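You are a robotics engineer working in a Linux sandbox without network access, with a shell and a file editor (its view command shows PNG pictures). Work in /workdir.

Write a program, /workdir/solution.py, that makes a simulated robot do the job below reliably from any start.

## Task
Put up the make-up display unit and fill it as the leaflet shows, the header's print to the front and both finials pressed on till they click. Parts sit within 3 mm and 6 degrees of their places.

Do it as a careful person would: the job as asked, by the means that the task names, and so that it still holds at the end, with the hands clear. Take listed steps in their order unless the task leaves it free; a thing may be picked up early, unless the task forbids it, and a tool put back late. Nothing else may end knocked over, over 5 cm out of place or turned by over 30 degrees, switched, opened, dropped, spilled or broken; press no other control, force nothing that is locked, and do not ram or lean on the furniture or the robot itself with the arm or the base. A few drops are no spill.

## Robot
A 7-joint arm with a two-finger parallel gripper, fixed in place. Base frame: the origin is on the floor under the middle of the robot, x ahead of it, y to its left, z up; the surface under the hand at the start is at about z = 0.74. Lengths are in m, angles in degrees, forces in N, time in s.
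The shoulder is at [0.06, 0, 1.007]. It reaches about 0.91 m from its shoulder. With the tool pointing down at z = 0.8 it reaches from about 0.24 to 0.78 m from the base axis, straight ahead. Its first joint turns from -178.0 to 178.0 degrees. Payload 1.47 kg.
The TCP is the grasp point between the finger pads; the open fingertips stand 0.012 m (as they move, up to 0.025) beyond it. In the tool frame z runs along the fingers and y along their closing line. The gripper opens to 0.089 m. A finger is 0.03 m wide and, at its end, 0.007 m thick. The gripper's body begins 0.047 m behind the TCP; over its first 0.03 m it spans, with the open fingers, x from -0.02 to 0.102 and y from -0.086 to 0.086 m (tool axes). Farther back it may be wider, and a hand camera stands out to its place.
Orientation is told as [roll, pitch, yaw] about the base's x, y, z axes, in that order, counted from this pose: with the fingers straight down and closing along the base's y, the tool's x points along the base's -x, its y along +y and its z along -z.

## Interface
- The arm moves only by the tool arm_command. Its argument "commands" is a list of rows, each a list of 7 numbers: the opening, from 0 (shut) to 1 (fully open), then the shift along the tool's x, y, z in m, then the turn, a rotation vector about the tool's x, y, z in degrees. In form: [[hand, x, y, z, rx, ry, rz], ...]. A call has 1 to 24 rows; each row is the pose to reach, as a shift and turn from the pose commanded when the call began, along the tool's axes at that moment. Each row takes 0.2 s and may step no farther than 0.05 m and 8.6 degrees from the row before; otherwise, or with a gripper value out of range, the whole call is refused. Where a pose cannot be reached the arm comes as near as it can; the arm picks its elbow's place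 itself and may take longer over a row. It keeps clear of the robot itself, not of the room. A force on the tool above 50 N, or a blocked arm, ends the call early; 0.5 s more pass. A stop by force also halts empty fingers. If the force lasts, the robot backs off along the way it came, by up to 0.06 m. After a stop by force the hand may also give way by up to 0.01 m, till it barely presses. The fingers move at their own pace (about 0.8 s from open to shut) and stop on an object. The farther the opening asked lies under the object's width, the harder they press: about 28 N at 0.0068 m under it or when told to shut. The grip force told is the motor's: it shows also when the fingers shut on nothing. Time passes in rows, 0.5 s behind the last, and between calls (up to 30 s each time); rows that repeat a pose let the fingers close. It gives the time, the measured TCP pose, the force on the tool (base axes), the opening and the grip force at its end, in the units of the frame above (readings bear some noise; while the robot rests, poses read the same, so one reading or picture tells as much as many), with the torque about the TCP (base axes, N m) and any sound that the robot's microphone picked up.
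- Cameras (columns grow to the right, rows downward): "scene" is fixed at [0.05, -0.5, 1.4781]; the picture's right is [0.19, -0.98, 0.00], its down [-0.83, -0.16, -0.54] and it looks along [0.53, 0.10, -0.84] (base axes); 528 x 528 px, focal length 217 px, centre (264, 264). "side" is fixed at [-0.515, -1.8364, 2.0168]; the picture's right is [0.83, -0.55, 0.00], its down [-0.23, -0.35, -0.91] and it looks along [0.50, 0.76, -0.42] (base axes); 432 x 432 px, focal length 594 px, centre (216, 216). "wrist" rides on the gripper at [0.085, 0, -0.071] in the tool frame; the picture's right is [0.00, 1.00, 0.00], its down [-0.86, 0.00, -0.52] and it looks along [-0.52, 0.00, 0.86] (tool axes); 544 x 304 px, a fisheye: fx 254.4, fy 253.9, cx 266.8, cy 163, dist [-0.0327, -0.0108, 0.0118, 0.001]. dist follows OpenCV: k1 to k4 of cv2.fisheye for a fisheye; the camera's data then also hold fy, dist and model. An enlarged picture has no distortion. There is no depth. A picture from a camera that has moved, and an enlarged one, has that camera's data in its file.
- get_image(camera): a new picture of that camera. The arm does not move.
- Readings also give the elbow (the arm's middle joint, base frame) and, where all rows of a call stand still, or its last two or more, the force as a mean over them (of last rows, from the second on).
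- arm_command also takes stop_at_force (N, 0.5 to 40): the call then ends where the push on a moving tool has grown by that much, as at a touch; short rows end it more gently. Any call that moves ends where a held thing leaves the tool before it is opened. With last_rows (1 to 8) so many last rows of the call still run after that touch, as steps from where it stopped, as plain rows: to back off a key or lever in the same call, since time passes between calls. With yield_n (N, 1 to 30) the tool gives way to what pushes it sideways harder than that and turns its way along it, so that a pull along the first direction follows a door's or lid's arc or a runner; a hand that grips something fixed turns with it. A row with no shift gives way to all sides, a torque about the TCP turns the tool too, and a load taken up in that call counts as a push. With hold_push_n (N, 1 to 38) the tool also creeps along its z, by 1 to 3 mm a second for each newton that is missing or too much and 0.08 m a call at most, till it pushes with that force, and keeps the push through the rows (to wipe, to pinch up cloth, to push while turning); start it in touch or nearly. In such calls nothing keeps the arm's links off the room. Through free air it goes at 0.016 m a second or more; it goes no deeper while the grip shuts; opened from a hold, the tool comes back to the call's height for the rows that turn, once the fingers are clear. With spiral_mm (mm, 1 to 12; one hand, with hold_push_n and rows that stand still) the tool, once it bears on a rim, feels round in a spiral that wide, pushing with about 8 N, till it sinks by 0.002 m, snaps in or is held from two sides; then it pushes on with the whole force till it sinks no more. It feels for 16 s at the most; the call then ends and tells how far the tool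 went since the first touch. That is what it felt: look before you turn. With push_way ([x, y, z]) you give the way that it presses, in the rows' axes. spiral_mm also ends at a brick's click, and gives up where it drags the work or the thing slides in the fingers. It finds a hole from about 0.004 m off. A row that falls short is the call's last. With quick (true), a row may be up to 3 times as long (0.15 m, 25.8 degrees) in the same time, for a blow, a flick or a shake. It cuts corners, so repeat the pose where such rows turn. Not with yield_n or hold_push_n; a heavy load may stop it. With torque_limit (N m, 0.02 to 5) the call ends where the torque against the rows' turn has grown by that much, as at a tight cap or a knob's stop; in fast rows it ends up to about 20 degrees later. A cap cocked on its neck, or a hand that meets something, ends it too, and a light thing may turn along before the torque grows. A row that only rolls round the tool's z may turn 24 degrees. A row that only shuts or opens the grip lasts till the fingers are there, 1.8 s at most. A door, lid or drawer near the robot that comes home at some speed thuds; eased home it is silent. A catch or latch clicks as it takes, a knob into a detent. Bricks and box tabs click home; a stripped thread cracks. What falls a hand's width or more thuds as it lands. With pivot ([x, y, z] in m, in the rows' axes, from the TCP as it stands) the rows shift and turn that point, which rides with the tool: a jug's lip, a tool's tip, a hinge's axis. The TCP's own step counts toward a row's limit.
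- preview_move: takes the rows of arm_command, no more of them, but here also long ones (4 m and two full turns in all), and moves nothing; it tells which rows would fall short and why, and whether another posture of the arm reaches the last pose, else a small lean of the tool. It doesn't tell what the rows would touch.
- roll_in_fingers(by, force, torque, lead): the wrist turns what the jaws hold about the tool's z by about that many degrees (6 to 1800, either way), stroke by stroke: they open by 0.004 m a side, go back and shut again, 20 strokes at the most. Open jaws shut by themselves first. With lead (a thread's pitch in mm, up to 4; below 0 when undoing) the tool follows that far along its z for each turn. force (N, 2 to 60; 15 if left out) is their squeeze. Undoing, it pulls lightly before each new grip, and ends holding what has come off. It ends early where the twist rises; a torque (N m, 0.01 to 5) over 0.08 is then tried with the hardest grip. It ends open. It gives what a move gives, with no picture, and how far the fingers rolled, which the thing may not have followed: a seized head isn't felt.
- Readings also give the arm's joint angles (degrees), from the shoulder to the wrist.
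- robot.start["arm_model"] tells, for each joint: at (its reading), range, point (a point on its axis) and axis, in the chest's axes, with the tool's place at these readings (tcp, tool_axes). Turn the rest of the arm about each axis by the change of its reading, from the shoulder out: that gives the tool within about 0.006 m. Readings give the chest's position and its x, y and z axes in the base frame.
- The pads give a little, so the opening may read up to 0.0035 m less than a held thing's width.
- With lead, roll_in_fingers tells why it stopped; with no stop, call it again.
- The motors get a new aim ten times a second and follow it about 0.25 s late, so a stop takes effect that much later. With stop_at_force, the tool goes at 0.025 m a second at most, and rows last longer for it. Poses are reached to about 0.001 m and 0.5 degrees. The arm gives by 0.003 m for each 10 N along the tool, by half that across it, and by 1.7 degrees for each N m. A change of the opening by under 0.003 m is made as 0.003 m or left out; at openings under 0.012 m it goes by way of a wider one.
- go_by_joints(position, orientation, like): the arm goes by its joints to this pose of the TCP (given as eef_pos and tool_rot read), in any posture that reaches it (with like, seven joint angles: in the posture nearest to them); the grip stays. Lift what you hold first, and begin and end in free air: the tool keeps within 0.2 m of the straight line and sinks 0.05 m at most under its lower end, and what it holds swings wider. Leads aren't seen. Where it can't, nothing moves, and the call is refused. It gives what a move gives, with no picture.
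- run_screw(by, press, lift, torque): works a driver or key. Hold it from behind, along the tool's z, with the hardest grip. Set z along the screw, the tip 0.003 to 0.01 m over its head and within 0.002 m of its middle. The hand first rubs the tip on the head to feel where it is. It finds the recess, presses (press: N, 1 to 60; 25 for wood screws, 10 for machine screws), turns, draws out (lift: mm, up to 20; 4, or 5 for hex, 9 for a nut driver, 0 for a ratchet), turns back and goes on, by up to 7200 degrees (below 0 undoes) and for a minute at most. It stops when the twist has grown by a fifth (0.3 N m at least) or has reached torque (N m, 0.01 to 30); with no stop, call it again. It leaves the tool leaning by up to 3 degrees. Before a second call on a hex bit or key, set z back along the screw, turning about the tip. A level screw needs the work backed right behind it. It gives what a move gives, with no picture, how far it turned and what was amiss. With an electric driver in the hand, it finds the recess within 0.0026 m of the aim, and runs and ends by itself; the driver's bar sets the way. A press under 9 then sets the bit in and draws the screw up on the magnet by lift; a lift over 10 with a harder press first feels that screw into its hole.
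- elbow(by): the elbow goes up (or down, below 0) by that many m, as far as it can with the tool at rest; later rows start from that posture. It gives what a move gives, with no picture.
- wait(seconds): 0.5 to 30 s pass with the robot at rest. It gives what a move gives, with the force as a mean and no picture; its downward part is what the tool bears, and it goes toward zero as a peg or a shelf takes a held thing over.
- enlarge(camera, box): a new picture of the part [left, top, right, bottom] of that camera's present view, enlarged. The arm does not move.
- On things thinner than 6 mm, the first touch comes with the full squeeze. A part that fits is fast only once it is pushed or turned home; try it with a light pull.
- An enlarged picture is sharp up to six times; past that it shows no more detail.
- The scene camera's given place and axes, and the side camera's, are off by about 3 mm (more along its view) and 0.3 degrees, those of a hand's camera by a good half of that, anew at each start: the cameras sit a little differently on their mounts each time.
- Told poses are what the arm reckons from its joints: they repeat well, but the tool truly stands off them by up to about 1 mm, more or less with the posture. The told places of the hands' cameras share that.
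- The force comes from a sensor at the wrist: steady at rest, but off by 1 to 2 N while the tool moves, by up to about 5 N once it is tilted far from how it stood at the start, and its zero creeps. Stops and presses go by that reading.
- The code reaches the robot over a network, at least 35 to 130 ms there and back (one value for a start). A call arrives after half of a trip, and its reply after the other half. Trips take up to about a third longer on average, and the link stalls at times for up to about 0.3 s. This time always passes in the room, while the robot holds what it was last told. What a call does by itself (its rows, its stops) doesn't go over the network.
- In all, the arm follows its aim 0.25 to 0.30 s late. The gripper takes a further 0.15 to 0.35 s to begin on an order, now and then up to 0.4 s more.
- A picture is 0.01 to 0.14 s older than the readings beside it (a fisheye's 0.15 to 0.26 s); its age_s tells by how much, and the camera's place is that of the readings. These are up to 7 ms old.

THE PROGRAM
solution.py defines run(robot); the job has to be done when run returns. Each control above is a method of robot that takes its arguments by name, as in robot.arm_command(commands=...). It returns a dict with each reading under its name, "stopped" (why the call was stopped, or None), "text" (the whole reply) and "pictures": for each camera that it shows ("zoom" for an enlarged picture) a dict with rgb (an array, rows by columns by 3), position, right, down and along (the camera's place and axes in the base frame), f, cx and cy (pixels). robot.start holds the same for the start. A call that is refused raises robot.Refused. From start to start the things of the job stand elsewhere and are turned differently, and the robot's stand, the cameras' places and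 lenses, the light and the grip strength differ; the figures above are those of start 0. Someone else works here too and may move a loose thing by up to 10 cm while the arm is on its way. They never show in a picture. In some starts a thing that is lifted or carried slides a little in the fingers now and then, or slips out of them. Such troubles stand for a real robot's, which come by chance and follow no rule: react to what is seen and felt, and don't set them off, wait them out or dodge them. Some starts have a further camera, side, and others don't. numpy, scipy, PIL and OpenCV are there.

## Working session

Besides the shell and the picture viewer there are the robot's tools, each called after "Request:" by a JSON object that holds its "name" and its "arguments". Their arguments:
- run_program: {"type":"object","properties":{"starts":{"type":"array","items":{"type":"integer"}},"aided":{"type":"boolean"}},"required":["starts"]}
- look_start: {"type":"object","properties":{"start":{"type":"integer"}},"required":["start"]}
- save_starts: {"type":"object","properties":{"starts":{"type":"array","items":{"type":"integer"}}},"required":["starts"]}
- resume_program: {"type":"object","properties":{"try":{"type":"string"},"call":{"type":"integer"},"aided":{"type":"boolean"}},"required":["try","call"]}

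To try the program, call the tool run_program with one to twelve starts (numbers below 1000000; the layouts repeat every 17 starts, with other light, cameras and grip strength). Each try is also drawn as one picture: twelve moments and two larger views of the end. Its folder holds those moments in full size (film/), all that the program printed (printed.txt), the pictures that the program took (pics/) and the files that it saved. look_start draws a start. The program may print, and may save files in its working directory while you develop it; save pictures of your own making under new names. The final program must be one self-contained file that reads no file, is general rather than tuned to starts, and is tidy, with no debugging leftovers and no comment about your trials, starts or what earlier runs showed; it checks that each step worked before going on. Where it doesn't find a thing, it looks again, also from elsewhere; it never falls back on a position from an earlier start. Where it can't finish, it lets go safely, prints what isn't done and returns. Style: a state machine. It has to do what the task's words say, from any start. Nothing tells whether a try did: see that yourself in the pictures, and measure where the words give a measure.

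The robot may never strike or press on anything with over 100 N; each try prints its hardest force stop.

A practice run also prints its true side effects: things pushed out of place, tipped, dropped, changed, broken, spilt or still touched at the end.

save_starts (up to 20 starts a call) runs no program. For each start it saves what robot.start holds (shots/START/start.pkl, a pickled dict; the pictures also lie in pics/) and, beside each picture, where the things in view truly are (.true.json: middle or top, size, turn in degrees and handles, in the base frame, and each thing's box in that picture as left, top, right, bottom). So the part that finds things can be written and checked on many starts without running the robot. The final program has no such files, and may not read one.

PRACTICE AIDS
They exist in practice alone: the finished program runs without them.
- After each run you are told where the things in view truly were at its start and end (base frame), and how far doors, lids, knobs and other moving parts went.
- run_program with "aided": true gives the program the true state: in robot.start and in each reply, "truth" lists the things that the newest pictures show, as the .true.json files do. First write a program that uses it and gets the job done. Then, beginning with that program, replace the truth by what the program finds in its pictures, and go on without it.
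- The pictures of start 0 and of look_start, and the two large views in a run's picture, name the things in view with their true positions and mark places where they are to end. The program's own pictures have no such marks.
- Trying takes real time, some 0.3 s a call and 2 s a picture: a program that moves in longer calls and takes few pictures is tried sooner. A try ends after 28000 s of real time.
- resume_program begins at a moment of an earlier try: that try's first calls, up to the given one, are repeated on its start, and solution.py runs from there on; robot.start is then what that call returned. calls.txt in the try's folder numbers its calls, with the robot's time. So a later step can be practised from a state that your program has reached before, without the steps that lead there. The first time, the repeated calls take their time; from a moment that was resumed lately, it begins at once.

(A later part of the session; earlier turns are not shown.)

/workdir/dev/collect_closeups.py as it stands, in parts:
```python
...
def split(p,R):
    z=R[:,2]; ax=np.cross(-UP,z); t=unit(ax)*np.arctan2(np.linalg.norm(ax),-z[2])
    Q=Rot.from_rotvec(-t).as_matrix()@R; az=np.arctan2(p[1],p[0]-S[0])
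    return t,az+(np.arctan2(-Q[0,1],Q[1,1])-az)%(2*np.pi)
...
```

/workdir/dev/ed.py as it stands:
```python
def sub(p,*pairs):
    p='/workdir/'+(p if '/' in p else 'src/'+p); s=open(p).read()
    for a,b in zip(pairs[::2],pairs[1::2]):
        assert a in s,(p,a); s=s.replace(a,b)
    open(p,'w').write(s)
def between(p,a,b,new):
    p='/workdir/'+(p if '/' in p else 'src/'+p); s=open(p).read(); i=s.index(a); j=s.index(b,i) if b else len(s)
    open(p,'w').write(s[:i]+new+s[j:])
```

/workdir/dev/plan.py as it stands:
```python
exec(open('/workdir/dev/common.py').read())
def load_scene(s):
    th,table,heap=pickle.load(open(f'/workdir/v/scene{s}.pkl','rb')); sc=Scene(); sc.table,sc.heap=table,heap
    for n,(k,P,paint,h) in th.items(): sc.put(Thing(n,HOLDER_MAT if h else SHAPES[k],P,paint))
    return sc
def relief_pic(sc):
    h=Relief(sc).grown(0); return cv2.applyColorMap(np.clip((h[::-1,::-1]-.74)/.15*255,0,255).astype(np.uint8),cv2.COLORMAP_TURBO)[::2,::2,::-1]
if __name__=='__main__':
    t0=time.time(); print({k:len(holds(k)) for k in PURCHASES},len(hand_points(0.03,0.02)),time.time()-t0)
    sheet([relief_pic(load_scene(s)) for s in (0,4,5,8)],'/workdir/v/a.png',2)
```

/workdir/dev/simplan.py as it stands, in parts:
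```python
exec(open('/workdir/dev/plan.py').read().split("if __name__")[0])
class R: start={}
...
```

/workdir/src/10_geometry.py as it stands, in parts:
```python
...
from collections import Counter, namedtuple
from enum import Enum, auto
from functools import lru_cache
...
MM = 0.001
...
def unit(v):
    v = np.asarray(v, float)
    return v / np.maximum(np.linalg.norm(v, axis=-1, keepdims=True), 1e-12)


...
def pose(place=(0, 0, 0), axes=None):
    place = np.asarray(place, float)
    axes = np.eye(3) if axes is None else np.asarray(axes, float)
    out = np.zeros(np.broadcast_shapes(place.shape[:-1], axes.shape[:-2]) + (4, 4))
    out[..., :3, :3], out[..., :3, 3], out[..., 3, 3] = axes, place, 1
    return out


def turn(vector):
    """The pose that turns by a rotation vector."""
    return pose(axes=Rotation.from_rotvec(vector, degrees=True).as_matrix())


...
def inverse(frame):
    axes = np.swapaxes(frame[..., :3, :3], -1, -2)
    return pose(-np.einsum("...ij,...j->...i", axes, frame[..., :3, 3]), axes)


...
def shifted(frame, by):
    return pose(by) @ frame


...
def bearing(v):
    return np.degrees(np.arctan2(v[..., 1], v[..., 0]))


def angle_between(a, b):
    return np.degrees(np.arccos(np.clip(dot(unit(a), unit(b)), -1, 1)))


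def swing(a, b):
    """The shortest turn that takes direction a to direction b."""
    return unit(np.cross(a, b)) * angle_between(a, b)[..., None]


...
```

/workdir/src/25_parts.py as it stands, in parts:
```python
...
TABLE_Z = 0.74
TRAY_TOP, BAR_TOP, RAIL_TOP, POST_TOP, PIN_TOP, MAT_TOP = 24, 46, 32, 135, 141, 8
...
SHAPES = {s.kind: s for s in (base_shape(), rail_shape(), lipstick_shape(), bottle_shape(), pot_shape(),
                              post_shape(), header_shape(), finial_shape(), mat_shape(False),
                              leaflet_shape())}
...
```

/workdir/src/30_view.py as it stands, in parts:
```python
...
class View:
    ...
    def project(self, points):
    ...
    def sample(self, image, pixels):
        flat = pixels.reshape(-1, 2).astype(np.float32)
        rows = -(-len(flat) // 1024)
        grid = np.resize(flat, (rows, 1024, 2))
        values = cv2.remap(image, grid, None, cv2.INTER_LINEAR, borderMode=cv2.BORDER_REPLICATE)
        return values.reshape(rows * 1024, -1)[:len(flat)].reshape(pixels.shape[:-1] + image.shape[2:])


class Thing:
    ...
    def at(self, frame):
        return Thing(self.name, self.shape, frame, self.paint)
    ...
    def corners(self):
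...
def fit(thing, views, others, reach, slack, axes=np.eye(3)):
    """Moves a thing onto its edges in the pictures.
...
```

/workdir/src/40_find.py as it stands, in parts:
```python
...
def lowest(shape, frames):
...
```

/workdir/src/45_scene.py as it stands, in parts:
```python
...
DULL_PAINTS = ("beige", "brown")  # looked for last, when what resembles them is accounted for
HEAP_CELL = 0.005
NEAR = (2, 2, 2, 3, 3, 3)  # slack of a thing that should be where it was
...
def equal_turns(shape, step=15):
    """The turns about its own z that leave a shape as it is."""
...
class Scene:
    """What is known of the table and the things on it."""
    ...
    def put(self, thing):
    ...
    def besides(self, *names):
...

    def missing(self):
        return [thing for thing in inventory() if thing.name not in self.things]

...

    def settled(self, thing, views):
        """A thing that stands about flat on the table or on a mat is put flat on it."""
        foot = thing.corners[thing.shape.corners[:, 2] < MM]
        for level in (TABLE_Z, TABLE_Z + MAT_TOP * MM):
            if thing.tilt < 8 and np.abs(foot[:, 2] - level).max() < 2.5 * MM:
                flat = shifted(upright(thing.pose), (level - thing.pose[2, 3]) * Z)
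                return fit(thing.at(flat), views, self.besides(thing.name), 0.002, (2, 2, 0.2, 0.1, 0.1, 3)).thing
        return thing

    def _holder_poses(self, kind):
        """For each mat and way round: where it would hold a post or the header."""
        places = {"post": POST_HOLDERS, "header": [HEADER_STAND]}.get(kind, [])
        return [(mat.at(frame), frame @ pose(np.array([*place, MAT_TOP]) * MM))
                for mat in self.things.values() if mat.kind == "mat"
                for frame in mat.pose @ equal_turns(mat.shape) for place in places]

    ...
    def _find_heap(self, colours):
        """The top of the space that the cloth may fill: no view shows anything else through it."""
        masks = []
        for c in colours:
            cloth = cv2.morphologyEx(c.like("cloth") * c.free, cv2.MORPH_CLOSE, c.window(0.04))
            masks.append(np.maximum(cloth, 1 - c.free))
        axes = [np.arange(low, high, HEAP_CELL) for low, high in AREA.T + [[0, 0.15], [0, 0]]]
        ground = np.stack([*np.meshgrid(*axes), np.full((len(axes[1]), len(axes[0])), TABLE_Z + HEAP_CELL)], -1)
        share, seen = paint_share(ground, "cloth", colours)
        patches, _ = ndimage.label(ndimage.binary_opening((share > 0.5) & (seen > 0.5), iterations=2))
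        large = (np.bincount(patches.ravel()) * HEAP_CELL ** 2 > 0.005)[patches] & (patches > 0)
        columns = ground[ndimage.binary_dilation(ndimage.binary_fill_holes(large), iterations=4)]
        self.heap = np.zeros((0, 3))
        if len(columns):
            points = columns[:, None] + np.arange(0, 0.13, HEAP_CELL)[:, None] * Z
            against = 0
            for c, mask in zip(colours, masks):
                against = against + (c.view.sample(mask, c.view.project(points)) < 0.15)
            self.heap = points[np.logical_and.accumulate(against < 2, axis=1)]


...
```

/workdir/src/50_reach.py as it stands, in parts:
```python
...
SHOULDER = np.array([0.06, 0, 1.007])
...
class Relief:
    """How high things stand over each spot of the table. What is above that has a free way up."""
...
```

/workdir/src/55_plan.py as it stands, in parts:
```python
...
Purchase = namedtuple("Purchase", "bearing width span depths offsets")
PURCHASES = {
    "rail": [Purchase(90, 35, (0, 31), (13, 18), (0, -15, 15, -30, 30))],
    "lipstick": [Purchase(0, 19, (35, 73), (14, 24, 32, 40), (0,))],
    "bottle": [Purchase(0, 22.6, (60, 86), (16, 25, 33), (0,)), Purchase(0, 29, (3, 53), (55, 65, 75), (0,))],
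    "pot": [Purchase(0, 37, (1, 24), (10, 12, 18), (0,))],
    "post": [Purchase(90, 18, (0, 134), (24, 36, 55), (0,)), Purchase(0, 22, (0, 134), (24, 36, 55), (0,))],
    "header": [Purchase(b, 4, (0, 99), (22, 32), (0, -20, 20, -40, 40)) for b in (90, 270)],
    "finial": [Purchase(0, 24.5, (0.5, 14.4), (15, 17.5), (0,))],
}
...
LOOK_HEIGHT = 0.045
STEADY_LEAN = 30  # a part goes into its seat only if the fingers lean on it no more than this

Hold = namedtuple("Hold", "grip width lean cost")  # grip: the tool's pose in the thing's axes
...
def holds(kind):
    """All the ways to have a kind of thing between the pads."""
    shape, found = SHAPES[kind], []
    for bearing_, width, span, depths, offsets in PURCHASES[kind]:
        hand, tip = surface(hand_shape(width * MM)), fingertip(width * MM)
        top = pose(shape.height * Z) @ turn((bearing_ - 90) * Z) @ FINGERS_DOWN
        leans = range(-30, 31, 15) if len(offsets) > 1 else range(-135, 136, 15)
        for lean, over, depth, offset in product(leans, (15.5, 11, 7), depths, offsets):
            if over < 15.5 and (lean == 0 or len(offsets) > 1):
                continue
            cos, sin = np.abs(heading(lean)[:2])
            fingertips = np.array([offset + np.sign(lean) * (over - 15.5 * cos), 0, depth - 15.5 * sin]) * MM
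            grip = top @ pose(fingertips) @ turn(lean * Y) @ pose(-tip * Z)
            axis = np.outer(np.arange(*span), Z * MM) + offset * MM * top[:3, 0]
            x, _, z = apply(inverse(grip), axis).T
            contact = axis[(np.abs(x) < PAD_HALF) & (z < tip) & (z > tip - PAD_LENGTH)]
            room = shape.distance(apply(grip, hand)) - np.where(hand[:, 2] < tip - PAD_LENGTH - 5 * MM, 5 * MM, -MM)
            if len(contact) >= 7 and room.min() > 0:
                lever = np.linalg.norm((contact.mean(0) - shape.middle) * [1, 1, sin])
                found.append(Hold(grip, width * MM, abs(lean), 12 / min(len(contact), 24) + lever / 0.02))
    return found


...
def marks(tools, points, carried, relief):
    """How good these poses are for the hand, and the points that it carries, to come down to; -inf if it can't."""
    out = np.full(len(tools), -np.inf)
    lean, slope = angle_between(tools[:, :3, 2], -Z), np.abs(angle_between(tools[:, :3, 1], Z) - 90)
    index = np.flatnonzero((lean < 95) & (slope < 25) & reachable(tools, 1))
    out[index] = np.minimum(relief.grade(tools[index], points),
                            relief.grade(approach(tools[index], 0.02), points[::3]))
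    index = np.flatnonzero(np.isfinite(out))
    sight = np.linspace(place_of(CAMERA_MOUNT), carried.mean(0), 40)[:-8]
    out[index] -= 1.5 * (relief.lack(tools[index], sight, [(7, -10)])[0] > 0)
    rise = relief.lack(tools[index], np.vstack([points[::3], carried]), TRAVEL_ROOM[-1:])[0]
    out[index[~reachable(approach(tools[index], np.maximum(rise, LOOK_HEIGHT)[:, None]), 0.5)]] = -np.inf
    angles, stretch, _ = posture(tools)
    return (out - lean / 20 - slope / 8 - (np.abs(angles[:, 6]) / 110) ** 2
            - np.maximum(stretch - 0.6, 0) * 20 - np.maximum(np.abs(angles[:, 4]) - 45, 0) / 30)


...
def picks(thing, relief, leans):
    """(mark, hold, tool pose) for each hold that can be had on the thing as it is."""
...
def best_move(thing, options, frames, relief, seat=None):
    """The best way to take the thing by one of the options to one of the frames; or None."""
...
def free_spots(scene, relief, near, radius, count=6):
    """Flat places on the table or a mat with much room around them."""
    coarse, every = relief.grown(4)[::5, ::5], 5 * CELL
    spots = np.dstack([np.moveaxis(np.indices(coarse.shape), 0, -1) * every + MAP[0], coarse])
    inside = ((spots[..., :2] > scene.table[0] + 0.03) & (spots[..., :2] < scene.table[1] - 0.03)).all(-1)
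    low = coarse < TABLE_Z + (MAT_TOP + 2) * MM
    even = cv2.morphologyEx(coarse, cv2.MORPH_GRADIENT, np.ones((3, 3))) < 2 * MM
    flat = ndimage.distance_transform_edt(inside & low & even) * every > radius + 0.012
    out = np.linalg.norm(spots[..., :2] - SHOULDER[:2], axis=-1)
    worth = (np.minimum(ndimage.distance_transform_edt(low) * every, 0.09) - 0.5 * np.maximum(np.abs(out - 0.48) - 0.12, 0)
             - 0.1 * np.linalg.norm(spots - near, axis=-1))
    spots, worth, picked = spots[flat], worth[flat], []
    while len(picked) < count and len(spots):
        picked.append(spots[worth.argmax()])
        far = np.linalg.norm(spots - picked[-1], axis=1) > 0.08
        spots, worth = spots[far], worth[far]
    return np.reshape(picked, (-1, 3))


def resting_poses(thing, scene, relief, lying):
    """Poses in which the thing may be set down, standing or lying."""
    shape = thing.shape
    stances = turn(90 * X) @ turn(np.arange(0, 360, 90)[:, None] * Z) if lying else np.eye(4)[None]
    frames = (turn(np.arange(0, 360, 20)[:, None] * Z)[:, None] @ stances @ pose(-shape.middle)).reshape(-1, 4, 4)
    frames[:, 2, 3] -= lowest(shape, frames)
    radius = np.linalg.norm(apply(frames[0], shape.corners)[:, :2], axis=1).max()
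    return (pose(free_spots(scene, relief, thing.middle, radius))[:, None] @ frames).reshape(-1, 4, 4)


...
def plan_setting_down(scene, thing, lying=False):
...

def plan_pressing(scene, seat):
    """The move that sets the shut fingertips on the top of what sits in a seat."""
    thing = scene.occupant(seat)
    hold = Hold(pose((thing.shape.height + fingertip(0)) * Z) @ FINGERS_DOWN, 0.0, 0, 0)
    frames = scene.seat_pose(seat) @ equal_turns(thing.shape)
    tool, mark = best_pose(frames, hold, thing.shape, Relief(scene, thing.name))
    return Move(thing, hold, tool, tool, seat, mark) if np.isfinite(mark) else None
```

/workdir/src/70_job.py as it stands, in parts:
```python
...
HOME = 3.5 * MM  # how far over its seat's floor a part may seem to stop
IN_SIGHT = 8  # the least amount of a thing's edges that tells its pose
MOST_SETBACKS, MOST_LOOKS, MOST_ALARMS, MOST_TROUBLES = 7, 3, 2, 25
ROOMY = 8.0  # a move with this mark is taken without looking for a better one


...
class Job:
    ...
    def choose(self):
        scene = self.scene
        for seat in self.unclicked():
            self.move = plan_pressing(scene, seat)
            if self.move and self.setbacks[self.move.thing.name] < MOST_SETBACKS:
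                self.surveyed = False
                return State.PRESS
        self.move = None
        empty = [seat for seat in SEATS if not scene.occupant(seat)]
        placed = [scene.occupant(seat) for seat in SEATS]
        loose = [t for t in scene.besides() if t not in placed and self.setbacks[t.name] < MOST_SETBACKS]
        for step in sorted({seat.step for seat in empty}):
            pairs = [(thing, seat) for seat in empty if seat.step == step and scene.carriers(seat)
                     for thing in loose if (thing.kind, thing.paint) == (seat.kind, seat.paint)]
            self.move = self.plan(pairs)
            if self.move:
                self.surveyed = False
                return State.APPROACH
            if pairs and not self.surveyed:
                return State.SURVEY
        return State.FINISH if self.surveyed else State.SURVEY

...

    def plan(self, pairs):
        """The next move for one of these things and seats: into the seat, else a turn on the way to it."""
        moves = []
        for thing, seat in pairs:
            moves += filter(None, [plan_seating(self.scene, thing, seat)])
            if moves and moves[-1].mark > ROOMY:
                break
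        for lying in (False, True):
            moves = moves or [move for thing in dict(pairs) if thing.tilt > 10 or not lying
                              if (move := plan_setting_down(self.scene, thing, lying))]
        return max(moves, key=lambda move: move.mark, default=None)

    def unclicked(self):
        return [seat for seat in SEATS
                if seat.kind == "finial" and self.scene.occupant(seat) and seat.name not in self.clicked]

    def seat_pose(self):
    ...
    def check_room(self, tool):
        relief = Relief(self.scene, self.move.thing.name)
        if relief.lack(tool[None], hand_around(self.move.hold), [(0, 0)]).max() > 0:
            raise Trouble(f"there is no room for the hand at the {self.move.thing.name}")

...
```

View /workdir/v/a.png

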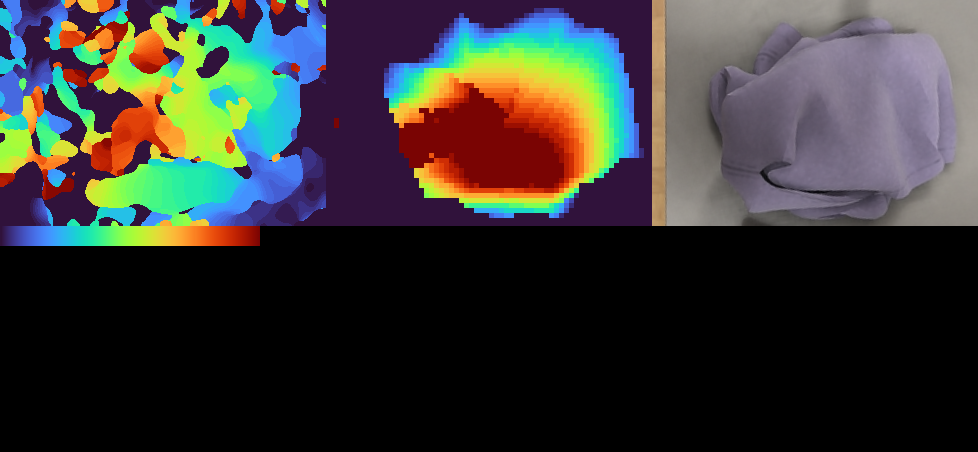

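```bash
cd /workdir && python3 - <<'E'
exec(open('dev/ed.py').read())
sub('55_plan.py','''[Purchase(0, 19, (35, 73), (14, 24, 32, 40), (0,))]''','''[Purchase(0, 19, (35, 73), (14, 24, 32, 40), (0,)), Purchase(0, 18.5, (1, 33), (50, 62, 72), (0,))]''','(15.5, 11, 7)','(15.5, 11, 7, 4)')
between('45_scene.py','    def settled(self','    def _holder_poses','''    def settled(self, thing, views):
        """A thing that stands or lies about flat on the table or on a mat is put flat on it."""
        up = thing.pose[2, :3]
        face = np.sign(up) * (np.abs(up) == np.abs(up).max())
        if not thing.shape.symmetry and abs(up[2]) < 0.5:
            face = unit(up * [1, 1, 0])
        flat = pose(thing.middle) @ turn(swing(thing.pose[:3, :3] @ face, Z)) @ pose(-thing.middle) @ thing.pose
        for level in (TABLE_Z, TABLE_Z + MAT_TOP * MM):
            rested = thing.at(shifted(flat, (level - lowest(thing.shape, flat)) * Z))
            if np.abs(rested.corners - thing.corners)[:, 2].max() < 2.5 * MM:
                return fit(rested, views, self.besides(thing.name), 0.002, (2, 2, 0.2, 0.1, 0.1, 3)).thing
        sunk = max(TABLE_Z - lowest(thing.shape, thing.pose), 0)
        return thing.at(shifted(thing.pose, sunk * Z))

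''')
sub('45_scene.py','''        columns = ground[ndimage.binary_dilation(ndimage.binary_fill_holes(large), iterations=4)]
        self.heap = np.zeros((0, 3))
        if len(columns):
            points = columns[:, None] + np.arange(0, 0.13, HEAP_CELL)[:, None] * Z
            against = 0
            for c, mask in zip(colours, masks):
                against = against + (c.view.sample(mask, c.view.project(points)) < 0.15)
            self.heap = points[np.logical_and.accumulate(against < 2, axis=1)]
''','''        under = ndimage.binary_dilation(ndimage.binary_fill_holes(large), iterations=2)
        self.heap = np.zeros((0, 3))
        if under.any():
            heights = np.arange(0, 0.13, HEAP_CELL)
            points = ground[under][:, None] + heights[:, None] * Z
            against = sum(c.view.sample(mask, c.view.project(points)) < 0.15 for c, mask in zip(colours, masks))
            filled, inside = np.logical_and.accumulate(against < 2, axis=1), under.copy()
            inside[under] = filled[:, 0]
            depth = ndimage.distance_transform_edt(inside)[under] * HEAP_CELL
            self.heap = points[filled & (heights < HEAP_SLOPE * depth[:, None] + 0.01)]
''','HEAP_CELL = 0.005','HEAP_CELL, HEAP_SLOPE = 0.005, 1.6')
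E
cat > dev/beta.py <<'E'
exec(open('/workdir/dev/common.py').read())
sc=Scene(); sc.table=np.array([[.3,-.6],[.9,.6]])
for kind in('lipstick','bottle','pot','finial','post'):
  for r in (0.45,0.58):
    out=[]
    for b in range(0,181,30):
        sh=SHAPES[kind]; P=turn((b+90)*Z)@turn(90*X)@pose(-sh.middle); P=shifted(P,[r,0,TABLE_Z-lowest(sh,P)]); t=Thing('t',sh,P,'red'); t0=time.time()
        m=plan_setting_down(sc,t); out.append(f'{bearing(P[:3,2]):.0f}:'+(f'{m.mark:.1f}/l{m.hold.lean}' if m else '-'))
    print(kind,r,' '.join(out),'%.1fs'%(time.time()-t0))
E
python3 dev/beta.py
```

```text
lipstick 0.45 -0:4.8/l90 30:4.7/l90 60:4.5/l90 90:4.9/l60 120:4.4/l60 150:- 180:- 1.3s
lipstick 0.58 -0:6.0/l75 30:5.9/l75 60:5.8/l75 90:5.8/l45 120:5.3/l75 150:- 180:- 1.3s
bottle 0.45 -0:4.6/l90 30:4.6/l60 60:4.5/l60 90:5.2/l60 120:4.8/l60 150:0.6/l90 180:- 1.2s
bottle 0.58 -0:6.7/l60 30:6.7/l60 60:6.6/l60 90:6.7/l45 120:6.0/l60 150:3.3/l60 180:- 1.2s
pot 0.45 -0:- 30:- 60:1.8/l30 90:1.8/l30 120:0.9/l30 150:- 180:- 0.6s
pot 0.58 -0:6.3/l60 30:6.3/l60 60:6.2/l60 90:6.1/l60 120:5.6/l60 150:1.7/l60 180:- 0.6s
finial 0.45 -0:- 30:- 60:- 90:- 120:- 150:- 180:- 0.4s
finial 0.58 -0:- 30:- 60:- 90:- 120:- 150:- 180:- 0.3s
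post 0.45 -0:4.9/l60 30:4.9/l60 60:5.3/l75 90:5.7/l75 120:6.1/l75 150:- 180:- 1.1s
post 0.58 -0:5.1/l75 30:5.1/l75 60:5.4/l75 90:5.9/l75 120:6.3/l75 150:5.8/l90 180:5.9/l90 1.2s
```

```bash
cd /workdir && python3 - <<'E'
exec(open('dev/ed.py').read())
sub('55_plan.py','(10, 12, 18), (0,))]','(10, 12, 18, 25, 30), (0,))]','(15, 17.5), (0,))]','(15, 17.5, 23.5, 28), (0,))]','range(-135, 136, 15)','range(-150, 151, 15)',
'STEADY_LEAN = 30  # a part goes into its seat only if the fingers lean on it no more than this',
'STEADY_LEAN = 30  # a part goes into its seat only if the fingers lean on it no more than this\nROOMY, FAIR = 8.0, 2.0  # marks of moves',
'0.5 * np.maximum(np.abs(out - 0.48) - 0.12, 0)','0.5 * np.maximum(np.abs(out - 0.51) - 0.07, 0)')
between('55_plan.py','def resting_poses(','def plan_pressing(','''def resting_poses(shape, spots, stances):
    """Poses of a shape that rests in each of the stances with its middle over each of the spots."""
    frames = stances.reshape(-1, 4, 4) @ pose(-shape.middle)
    frames[:, 2, 3] -= lowest(shape, frames)
    return (pose(spots)[:, None] @ frames).reshape(-1, 4, 4)


def plan_seating(scene, thing, seat):
    relief = Relief(scene, thing.name)
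    leans = (0, 90 if thing.kind == "finial" else STEADY_LEAN)
    options = [(mark - hold.lean / 10, hold, pick) for mark, hold, pick in picks(thing, relief, leans)]
    return best_move(thing, options, scene.seat_pose(seat) @ equal_turns(thing.shape), relief, seat)


def plan_standing(scene, thing):
    """The move that stands a thing on a free spot."""
    relief, shape = Relief(scene, thing.name), thing.shape
    spots = free_spots(scene, relief, thing.middle, np.hypot(*shape.corners.T[:2]).max())
    frames = resting_poses(shape, spots, turn(np.arange(0, 360, 20)[:, None] * Z))
    return best_move(thing, picks(thing, relief, (0, 90)), frames, relief)


def plan_laying(scene, thing):
    """The move that lays a thing down where it can be stood up; that is easiest with its top outward."""
    relief, shape = Relief(scene, thing.name), thing.shape
    options, best = picks(thing, relief, (0, 180)), None
    spots = free_spots(scene, relief, thing.middle, shape.radius) if options else []
    for spot, angle in product(spots, (90, -90, 45, -45, 0)):
        stances = (turn((bearing(spot - SHOULDER) + angle + 90) * Z) @ turn(90 * X)
                   @ turn(np.arange(0, 360, 90)[:, None] * Z))
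        move = best_move(thing, options, resting_poses(shape, spot[None], stances), relief)
        then = move and plan_standing(scene, thing.at(move.place @ inverse(move.hold.grip)))
        if then and (best is None or min(move.mark, then.mark) > best.mark):
            best = move._replace(mark=min(move.mark, then.mark))
            if best.mark > 2 * FAIR:
                break
    return best


def plan_clearing(scene, thing, loose):
    """The move that takes a neighbour out of the way of a thing."""
    def order(other):
        frees = bool(picks(thing, Relief(scene, thing.name, other.name), (0, 180)))
        return not frees, np.linalg.norm(other.middle - thing.middle)

    near = [other for other in loose if other is not thing and other.kind != "header"
            and np.linalg.norm(other.middle - thing.middle) < 0.09 + other.shape.radius]
    return next(filter(None, (plan_standing(scene, other) or plan_laying(scene, other)
                              for other in sorted(near, key=order))), None)


''')
between('70_job.py','    def plan(self, pairs):','    def unclicked','''    def plan(self, pairs, loose):
        """The next move for one of these things and seats: into the seat, else a step on the way to it."""
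        scene, moves = self.scene, []
        for thing, seat in pairs:
            moves += filter(None, [plan_seating(scene, thing, seat)])
            if moves and moves[-1].mark > ROOMY:
                break
        things = [thing for thing in dict(pairs) if thing.kind != "header"]
        if all(move.mark < FAIR - 2 * self.setbacks[move.thing.name] for move in moves):
            moves += filter(None, (plan_standing(scene, thing) for thing in things))
        moves = (moves or [move for thing in things if thing.tilt > 10 and (move := plan_laying(scene, thing))]
                 or [move for thing in dict(pairs) if (move := plan_clearing(scene, thing, loose))])
        return max(moves, key=lambda move: move.mark + 3 * (move.seat is not None), default=None)

''')
sub('70_job.py','self.plan(pairs)','self.plan(pairs, loose)','ROOMY = 8.0  # a move with this mark is taken without looking for a better one\n','',
'''        loose = [t for t in scene.besides() if t not in placed and self.setbacks[t.name] < MOST_SETBACKS]''',
'''        loose = [t for t in scene.besides()
                 if t.kind in PURCHASES and t not in placed and self.setbacks[t.name] < MOST_SETBACKS]''')
sub('dev/beta.py','plan_setting_down','plan_standing')
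sub('dev/plan.py','''    return sc
def relief''','''    for t in sc.besides():
        if t.kind in('lipstick','bottle') and t.tilt>80 and lowest(t.shape,t.pose)<TABLE_Z: sc.put(t.at(shifted(t.pose,(TABLE_Z-lowest(t.shape,t.pose))*Z)))
    if len(heap):
        g=np.rint((heap[:,:2]-heap[:,:2].min(0))/HEAP_CELL).astype(int)+1; m=np.zeros(g.max(0)+2,bool); m[tuple(g.T)]=1; d=ndimage.distance_transform_edt(m)[tuple(g.T)]*HEAP_CELL
        sc.heap=heap[heap[:,2]-TABLE_Z-HEAP_CELL<HEAP_SLOPE*d+0.01]
    return sc
def relief''')
E
(OMP_NUM_THREADS=1 python3 dev/simplan.py 1,2,3,4,5,6,7,8 > v/p1.txt 2>&1 &) ; OMP_NUM_THREADS=1 python3 dev/simplan.py 9,10,11,12,13,14,15,16 > v/p2.txt 2>&1; sleep 30; cat v/p1.txt v/p2.txt | cut -c1-500
```

```text
1 18s UNDONE [] light bottle>up m3.3 l45; gold pot m5.5 l15; purple pot>up m9.4 l15
2 13s UNDONE [] beige lipstick>up m4.7 l90
3 14s UNDONE [] red lipstick>up m4.9 l60; header m2.6 l30
4 36s UNDONE ['purple lipstick', 'header', 'right finial'] brown lipstick>up m4.9 l75
5 63s UNDONE ['red lipstick', 'right finial'] orange lipstick>down m5.8 l105; orange lipstick>up m5.8 l60; gold pot m3.9 l15
6 12s UNDONE [] purple lipstick>up m5.0 l75; right post m4.3 l30
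7 17s UNDONE [] pink lipstick>up m5.0 l75; dark bottle>up m4.7 l60; right finial m3.6 l0
9 21s UNDONE [] orange lipstick>down m6.0 l105; orange lipstick>up m6.0 l45; teal pot m5.2 l0
10 11s UNDONE [] 
11 18s UNDONE [] red lipstick>up m5.6 l75; purple lipstick>up m1.5 l75; light bottle>up m5.5 l60
12 14s UNDONE [] light bottle>up m5.4 l60
13 21s UNDONE ['header'] brown lipstick>up m-2.0 l90; purple lipstick>down m5.7 l120; purple lipstick>up m5.7 l60; gold pot>up m2.2 l60; right finial m-9.1 l90
14 19s UNDONE [] beige lipstick>down m6.0 l90; beige lipstick m2.6 l30; pink pot>up m11.7 l15
15 16s UNDONE [] dark bottle>up m-2.0 l75; pink pot>up m11.3 l15
16 33s UNDONE ['right finial'] orange lipstick>up m5.6 l75; red lipstick>down m5.8 l90; red lipstick>up m5.8 l60; beige lipstick>down m5.8 l105; beige lipstick>up m5.8 l60
```

```bash
cd /workdir; cat v/p1.txt | tail -2 | cut -c1-400; cat > dev/why2.py <<'E'
exec(open('/workdir/dev/plan.py').read().split("if __name__")[0])
for a in sys.argv[1:]:
    s,name=a.split(':'); s=int(s); sc=load_scene(s); t=sc.things[name+' lipstick']
    for o in list(sc.besides(t.name)):
        if o.kind=='rail' or (o.kind=='lipstick' and o.tilt<10): del sc.things[o.name]
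    H=sc.heap.copy()
    for cut in (0,0.01,0.02,0.04,0.2):
        sc.heap=H-cut*Z; ps=picks(t,Relief(sc,t.name),(0,180))
        print(a,cut,len(ps),sorted({h.lean for _,h,_ in ps}),'best %.1f'%max([m for m,_,_ in ps],default=-99))
    print('  slope of closing lines',[round(abs(90-angle_between(t.pose[:3,i],Z))) for i in (0,1)],'low',lowest(t.shape,t.pose))
E
python3 dev/why2.py 4:purple 5:red 8:beige
```

```text
7 17s UNDONE [] pink lipstick>up m5.0 l75; dark bottle>up m4.7 l60; right finial m3.6 l0
8 45s UNDONE ['beige lipstick'] pink lipstick>up m5.2 l60; orange lipstick>up m4.6 l60
4:purple 0 0 [] best -99.0
4:purple 0.01 0 [] best -99.0
4:purple 0.02 5 [60, 75, 90, 135] best 2.0
4:purple 0.04 10 [60, 75, 90, 135] best 2.5
4:purple 0.2 26 [60, 75, 90, 135] best 3.3
  slope of closing lines [77, 13] low 0.74
5:red 0 0 [] best -99.0
5:red 0.01 0 [] best -99.0
5:red 0.02 0 [] best -99.0
5:red 0.04 0 [] best -99.0
5:red 0.2 0 [] best -99.0
  slope of closing lines [35, 44] low 0.7391362993189593
8:beige 0 0 [] best -99.0
8:beige 0.01 3 [120, 135] best -2.9
8:beige 0.02 8 [105, 120, 135] best 0.4
8:beige 0.04 18 [105, 120, 135] best 2.5
8:beige 0.2 50 [105, 120, 135] best 3.1
  slope of closing lines [82, 1] low 0.74
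```

```bash
cd /workdir && python3 - <<'E'
exec(open('dev/ed.py').read())
sub('55_plan.py','(slope < 25)','(slope < 47)')
sub('10_geometry.py','from enum import','from copy import copy\nfrom enum import')
sub('45_scene.py','''    def missing(self):''','''    def with_heap_lower(self, by):
        """The cloth is lower than its outline lets it seem."""
        scene = copy(self)
        scene.heap = self.heap - by * Z
        return scene

    def missing(self):''')
between('70_job.py','    def plan(self, pairs','    def unclicked','''    def plan(self, pairs, loose):
        """The next move for one of these things and seats: into the seat, else a step on the way to it."""
        things = [thing for thing in dict(pairs) if thing.kind != "header"]
        for scene in map(self.scene.with_heap_lower, HEAP_DOUBTS):
            moves = []
            for thing, seat in pairs:
                moves += filter(None, [plan_seating(scene, thing, seat)])
                if moves and moves[-1].mark > ROOMY:
                    break
            if all(move.mark < FAIR - 2 * self.setbacks[move.thing.name] for move in moves):
                moves += filter(None, (plan_standing(scene, thing) for thing in things))
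            moves = moves or [move for thing in things if thing.tilt > 10 and (move := plan_laying(scene, thing))]
            if moves:
                return max(moves, key=lambda move: move.mark + 3 * (move.seat is not None))
        return next(filter(None, (plan_clearing(self.scene, thing, loose) for thing in dict(pairs))), None)

''')
sub('70_job.py','relief = Relief(self.scene, self.move.thing.name)','relief = Relief(self.scene.with_heap_lower(HEAP_DOUBTS[-1]), self.move.thing.name)',
'IN_SIGHT = 8','HEAP_DOUBTS = (0, 0.012, 0.025, 0.04)  # how far the hand may go into the cloth\'s outline if it has to\nIN_SIGHT = 8')
E
(OMP_NUM_THREADS=1 python3 dev/simplan.py 4,8 > v/p1.txt 2>&1 &) ; OMP_NUM_THREADS=1 python3 dev/simplan.py 5,13 > v/p2.txt 2>&1; sleep 20; cat v/p1.txt v/p2.txt | cut -c1-500; ./build.sh dev/rec.py dev/trace.py
```

```text
4 68s UNDONE ['header', 'right finial'] brown lipstick>up m4.9 l75; purple lipstick>down m1.8 l75; purple lipstick>up m4.9 l75
8 55s UNDONE [] pink lipstick>up m5.2 l60; orange lipstick>up m4.6 l60; beige lipstick>down m1.5 l135; beige lipstick m2.7 l30
5 108s UNDONE ['right finial'] orange lipstick>down m5.8 l105; orange lipstick>up m5.8 l60; red lipstick>up m-2.6 l75; gold pot>up m10.2 l15
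13 20s UNDONE ['header'] brown lipstick>up m-2.0 l90; purple lipstick>down m5.7 l120; purple lipstick>up m5.7 l60; gold pot>up m2.2 l60; right finial m-9.1 l90
```

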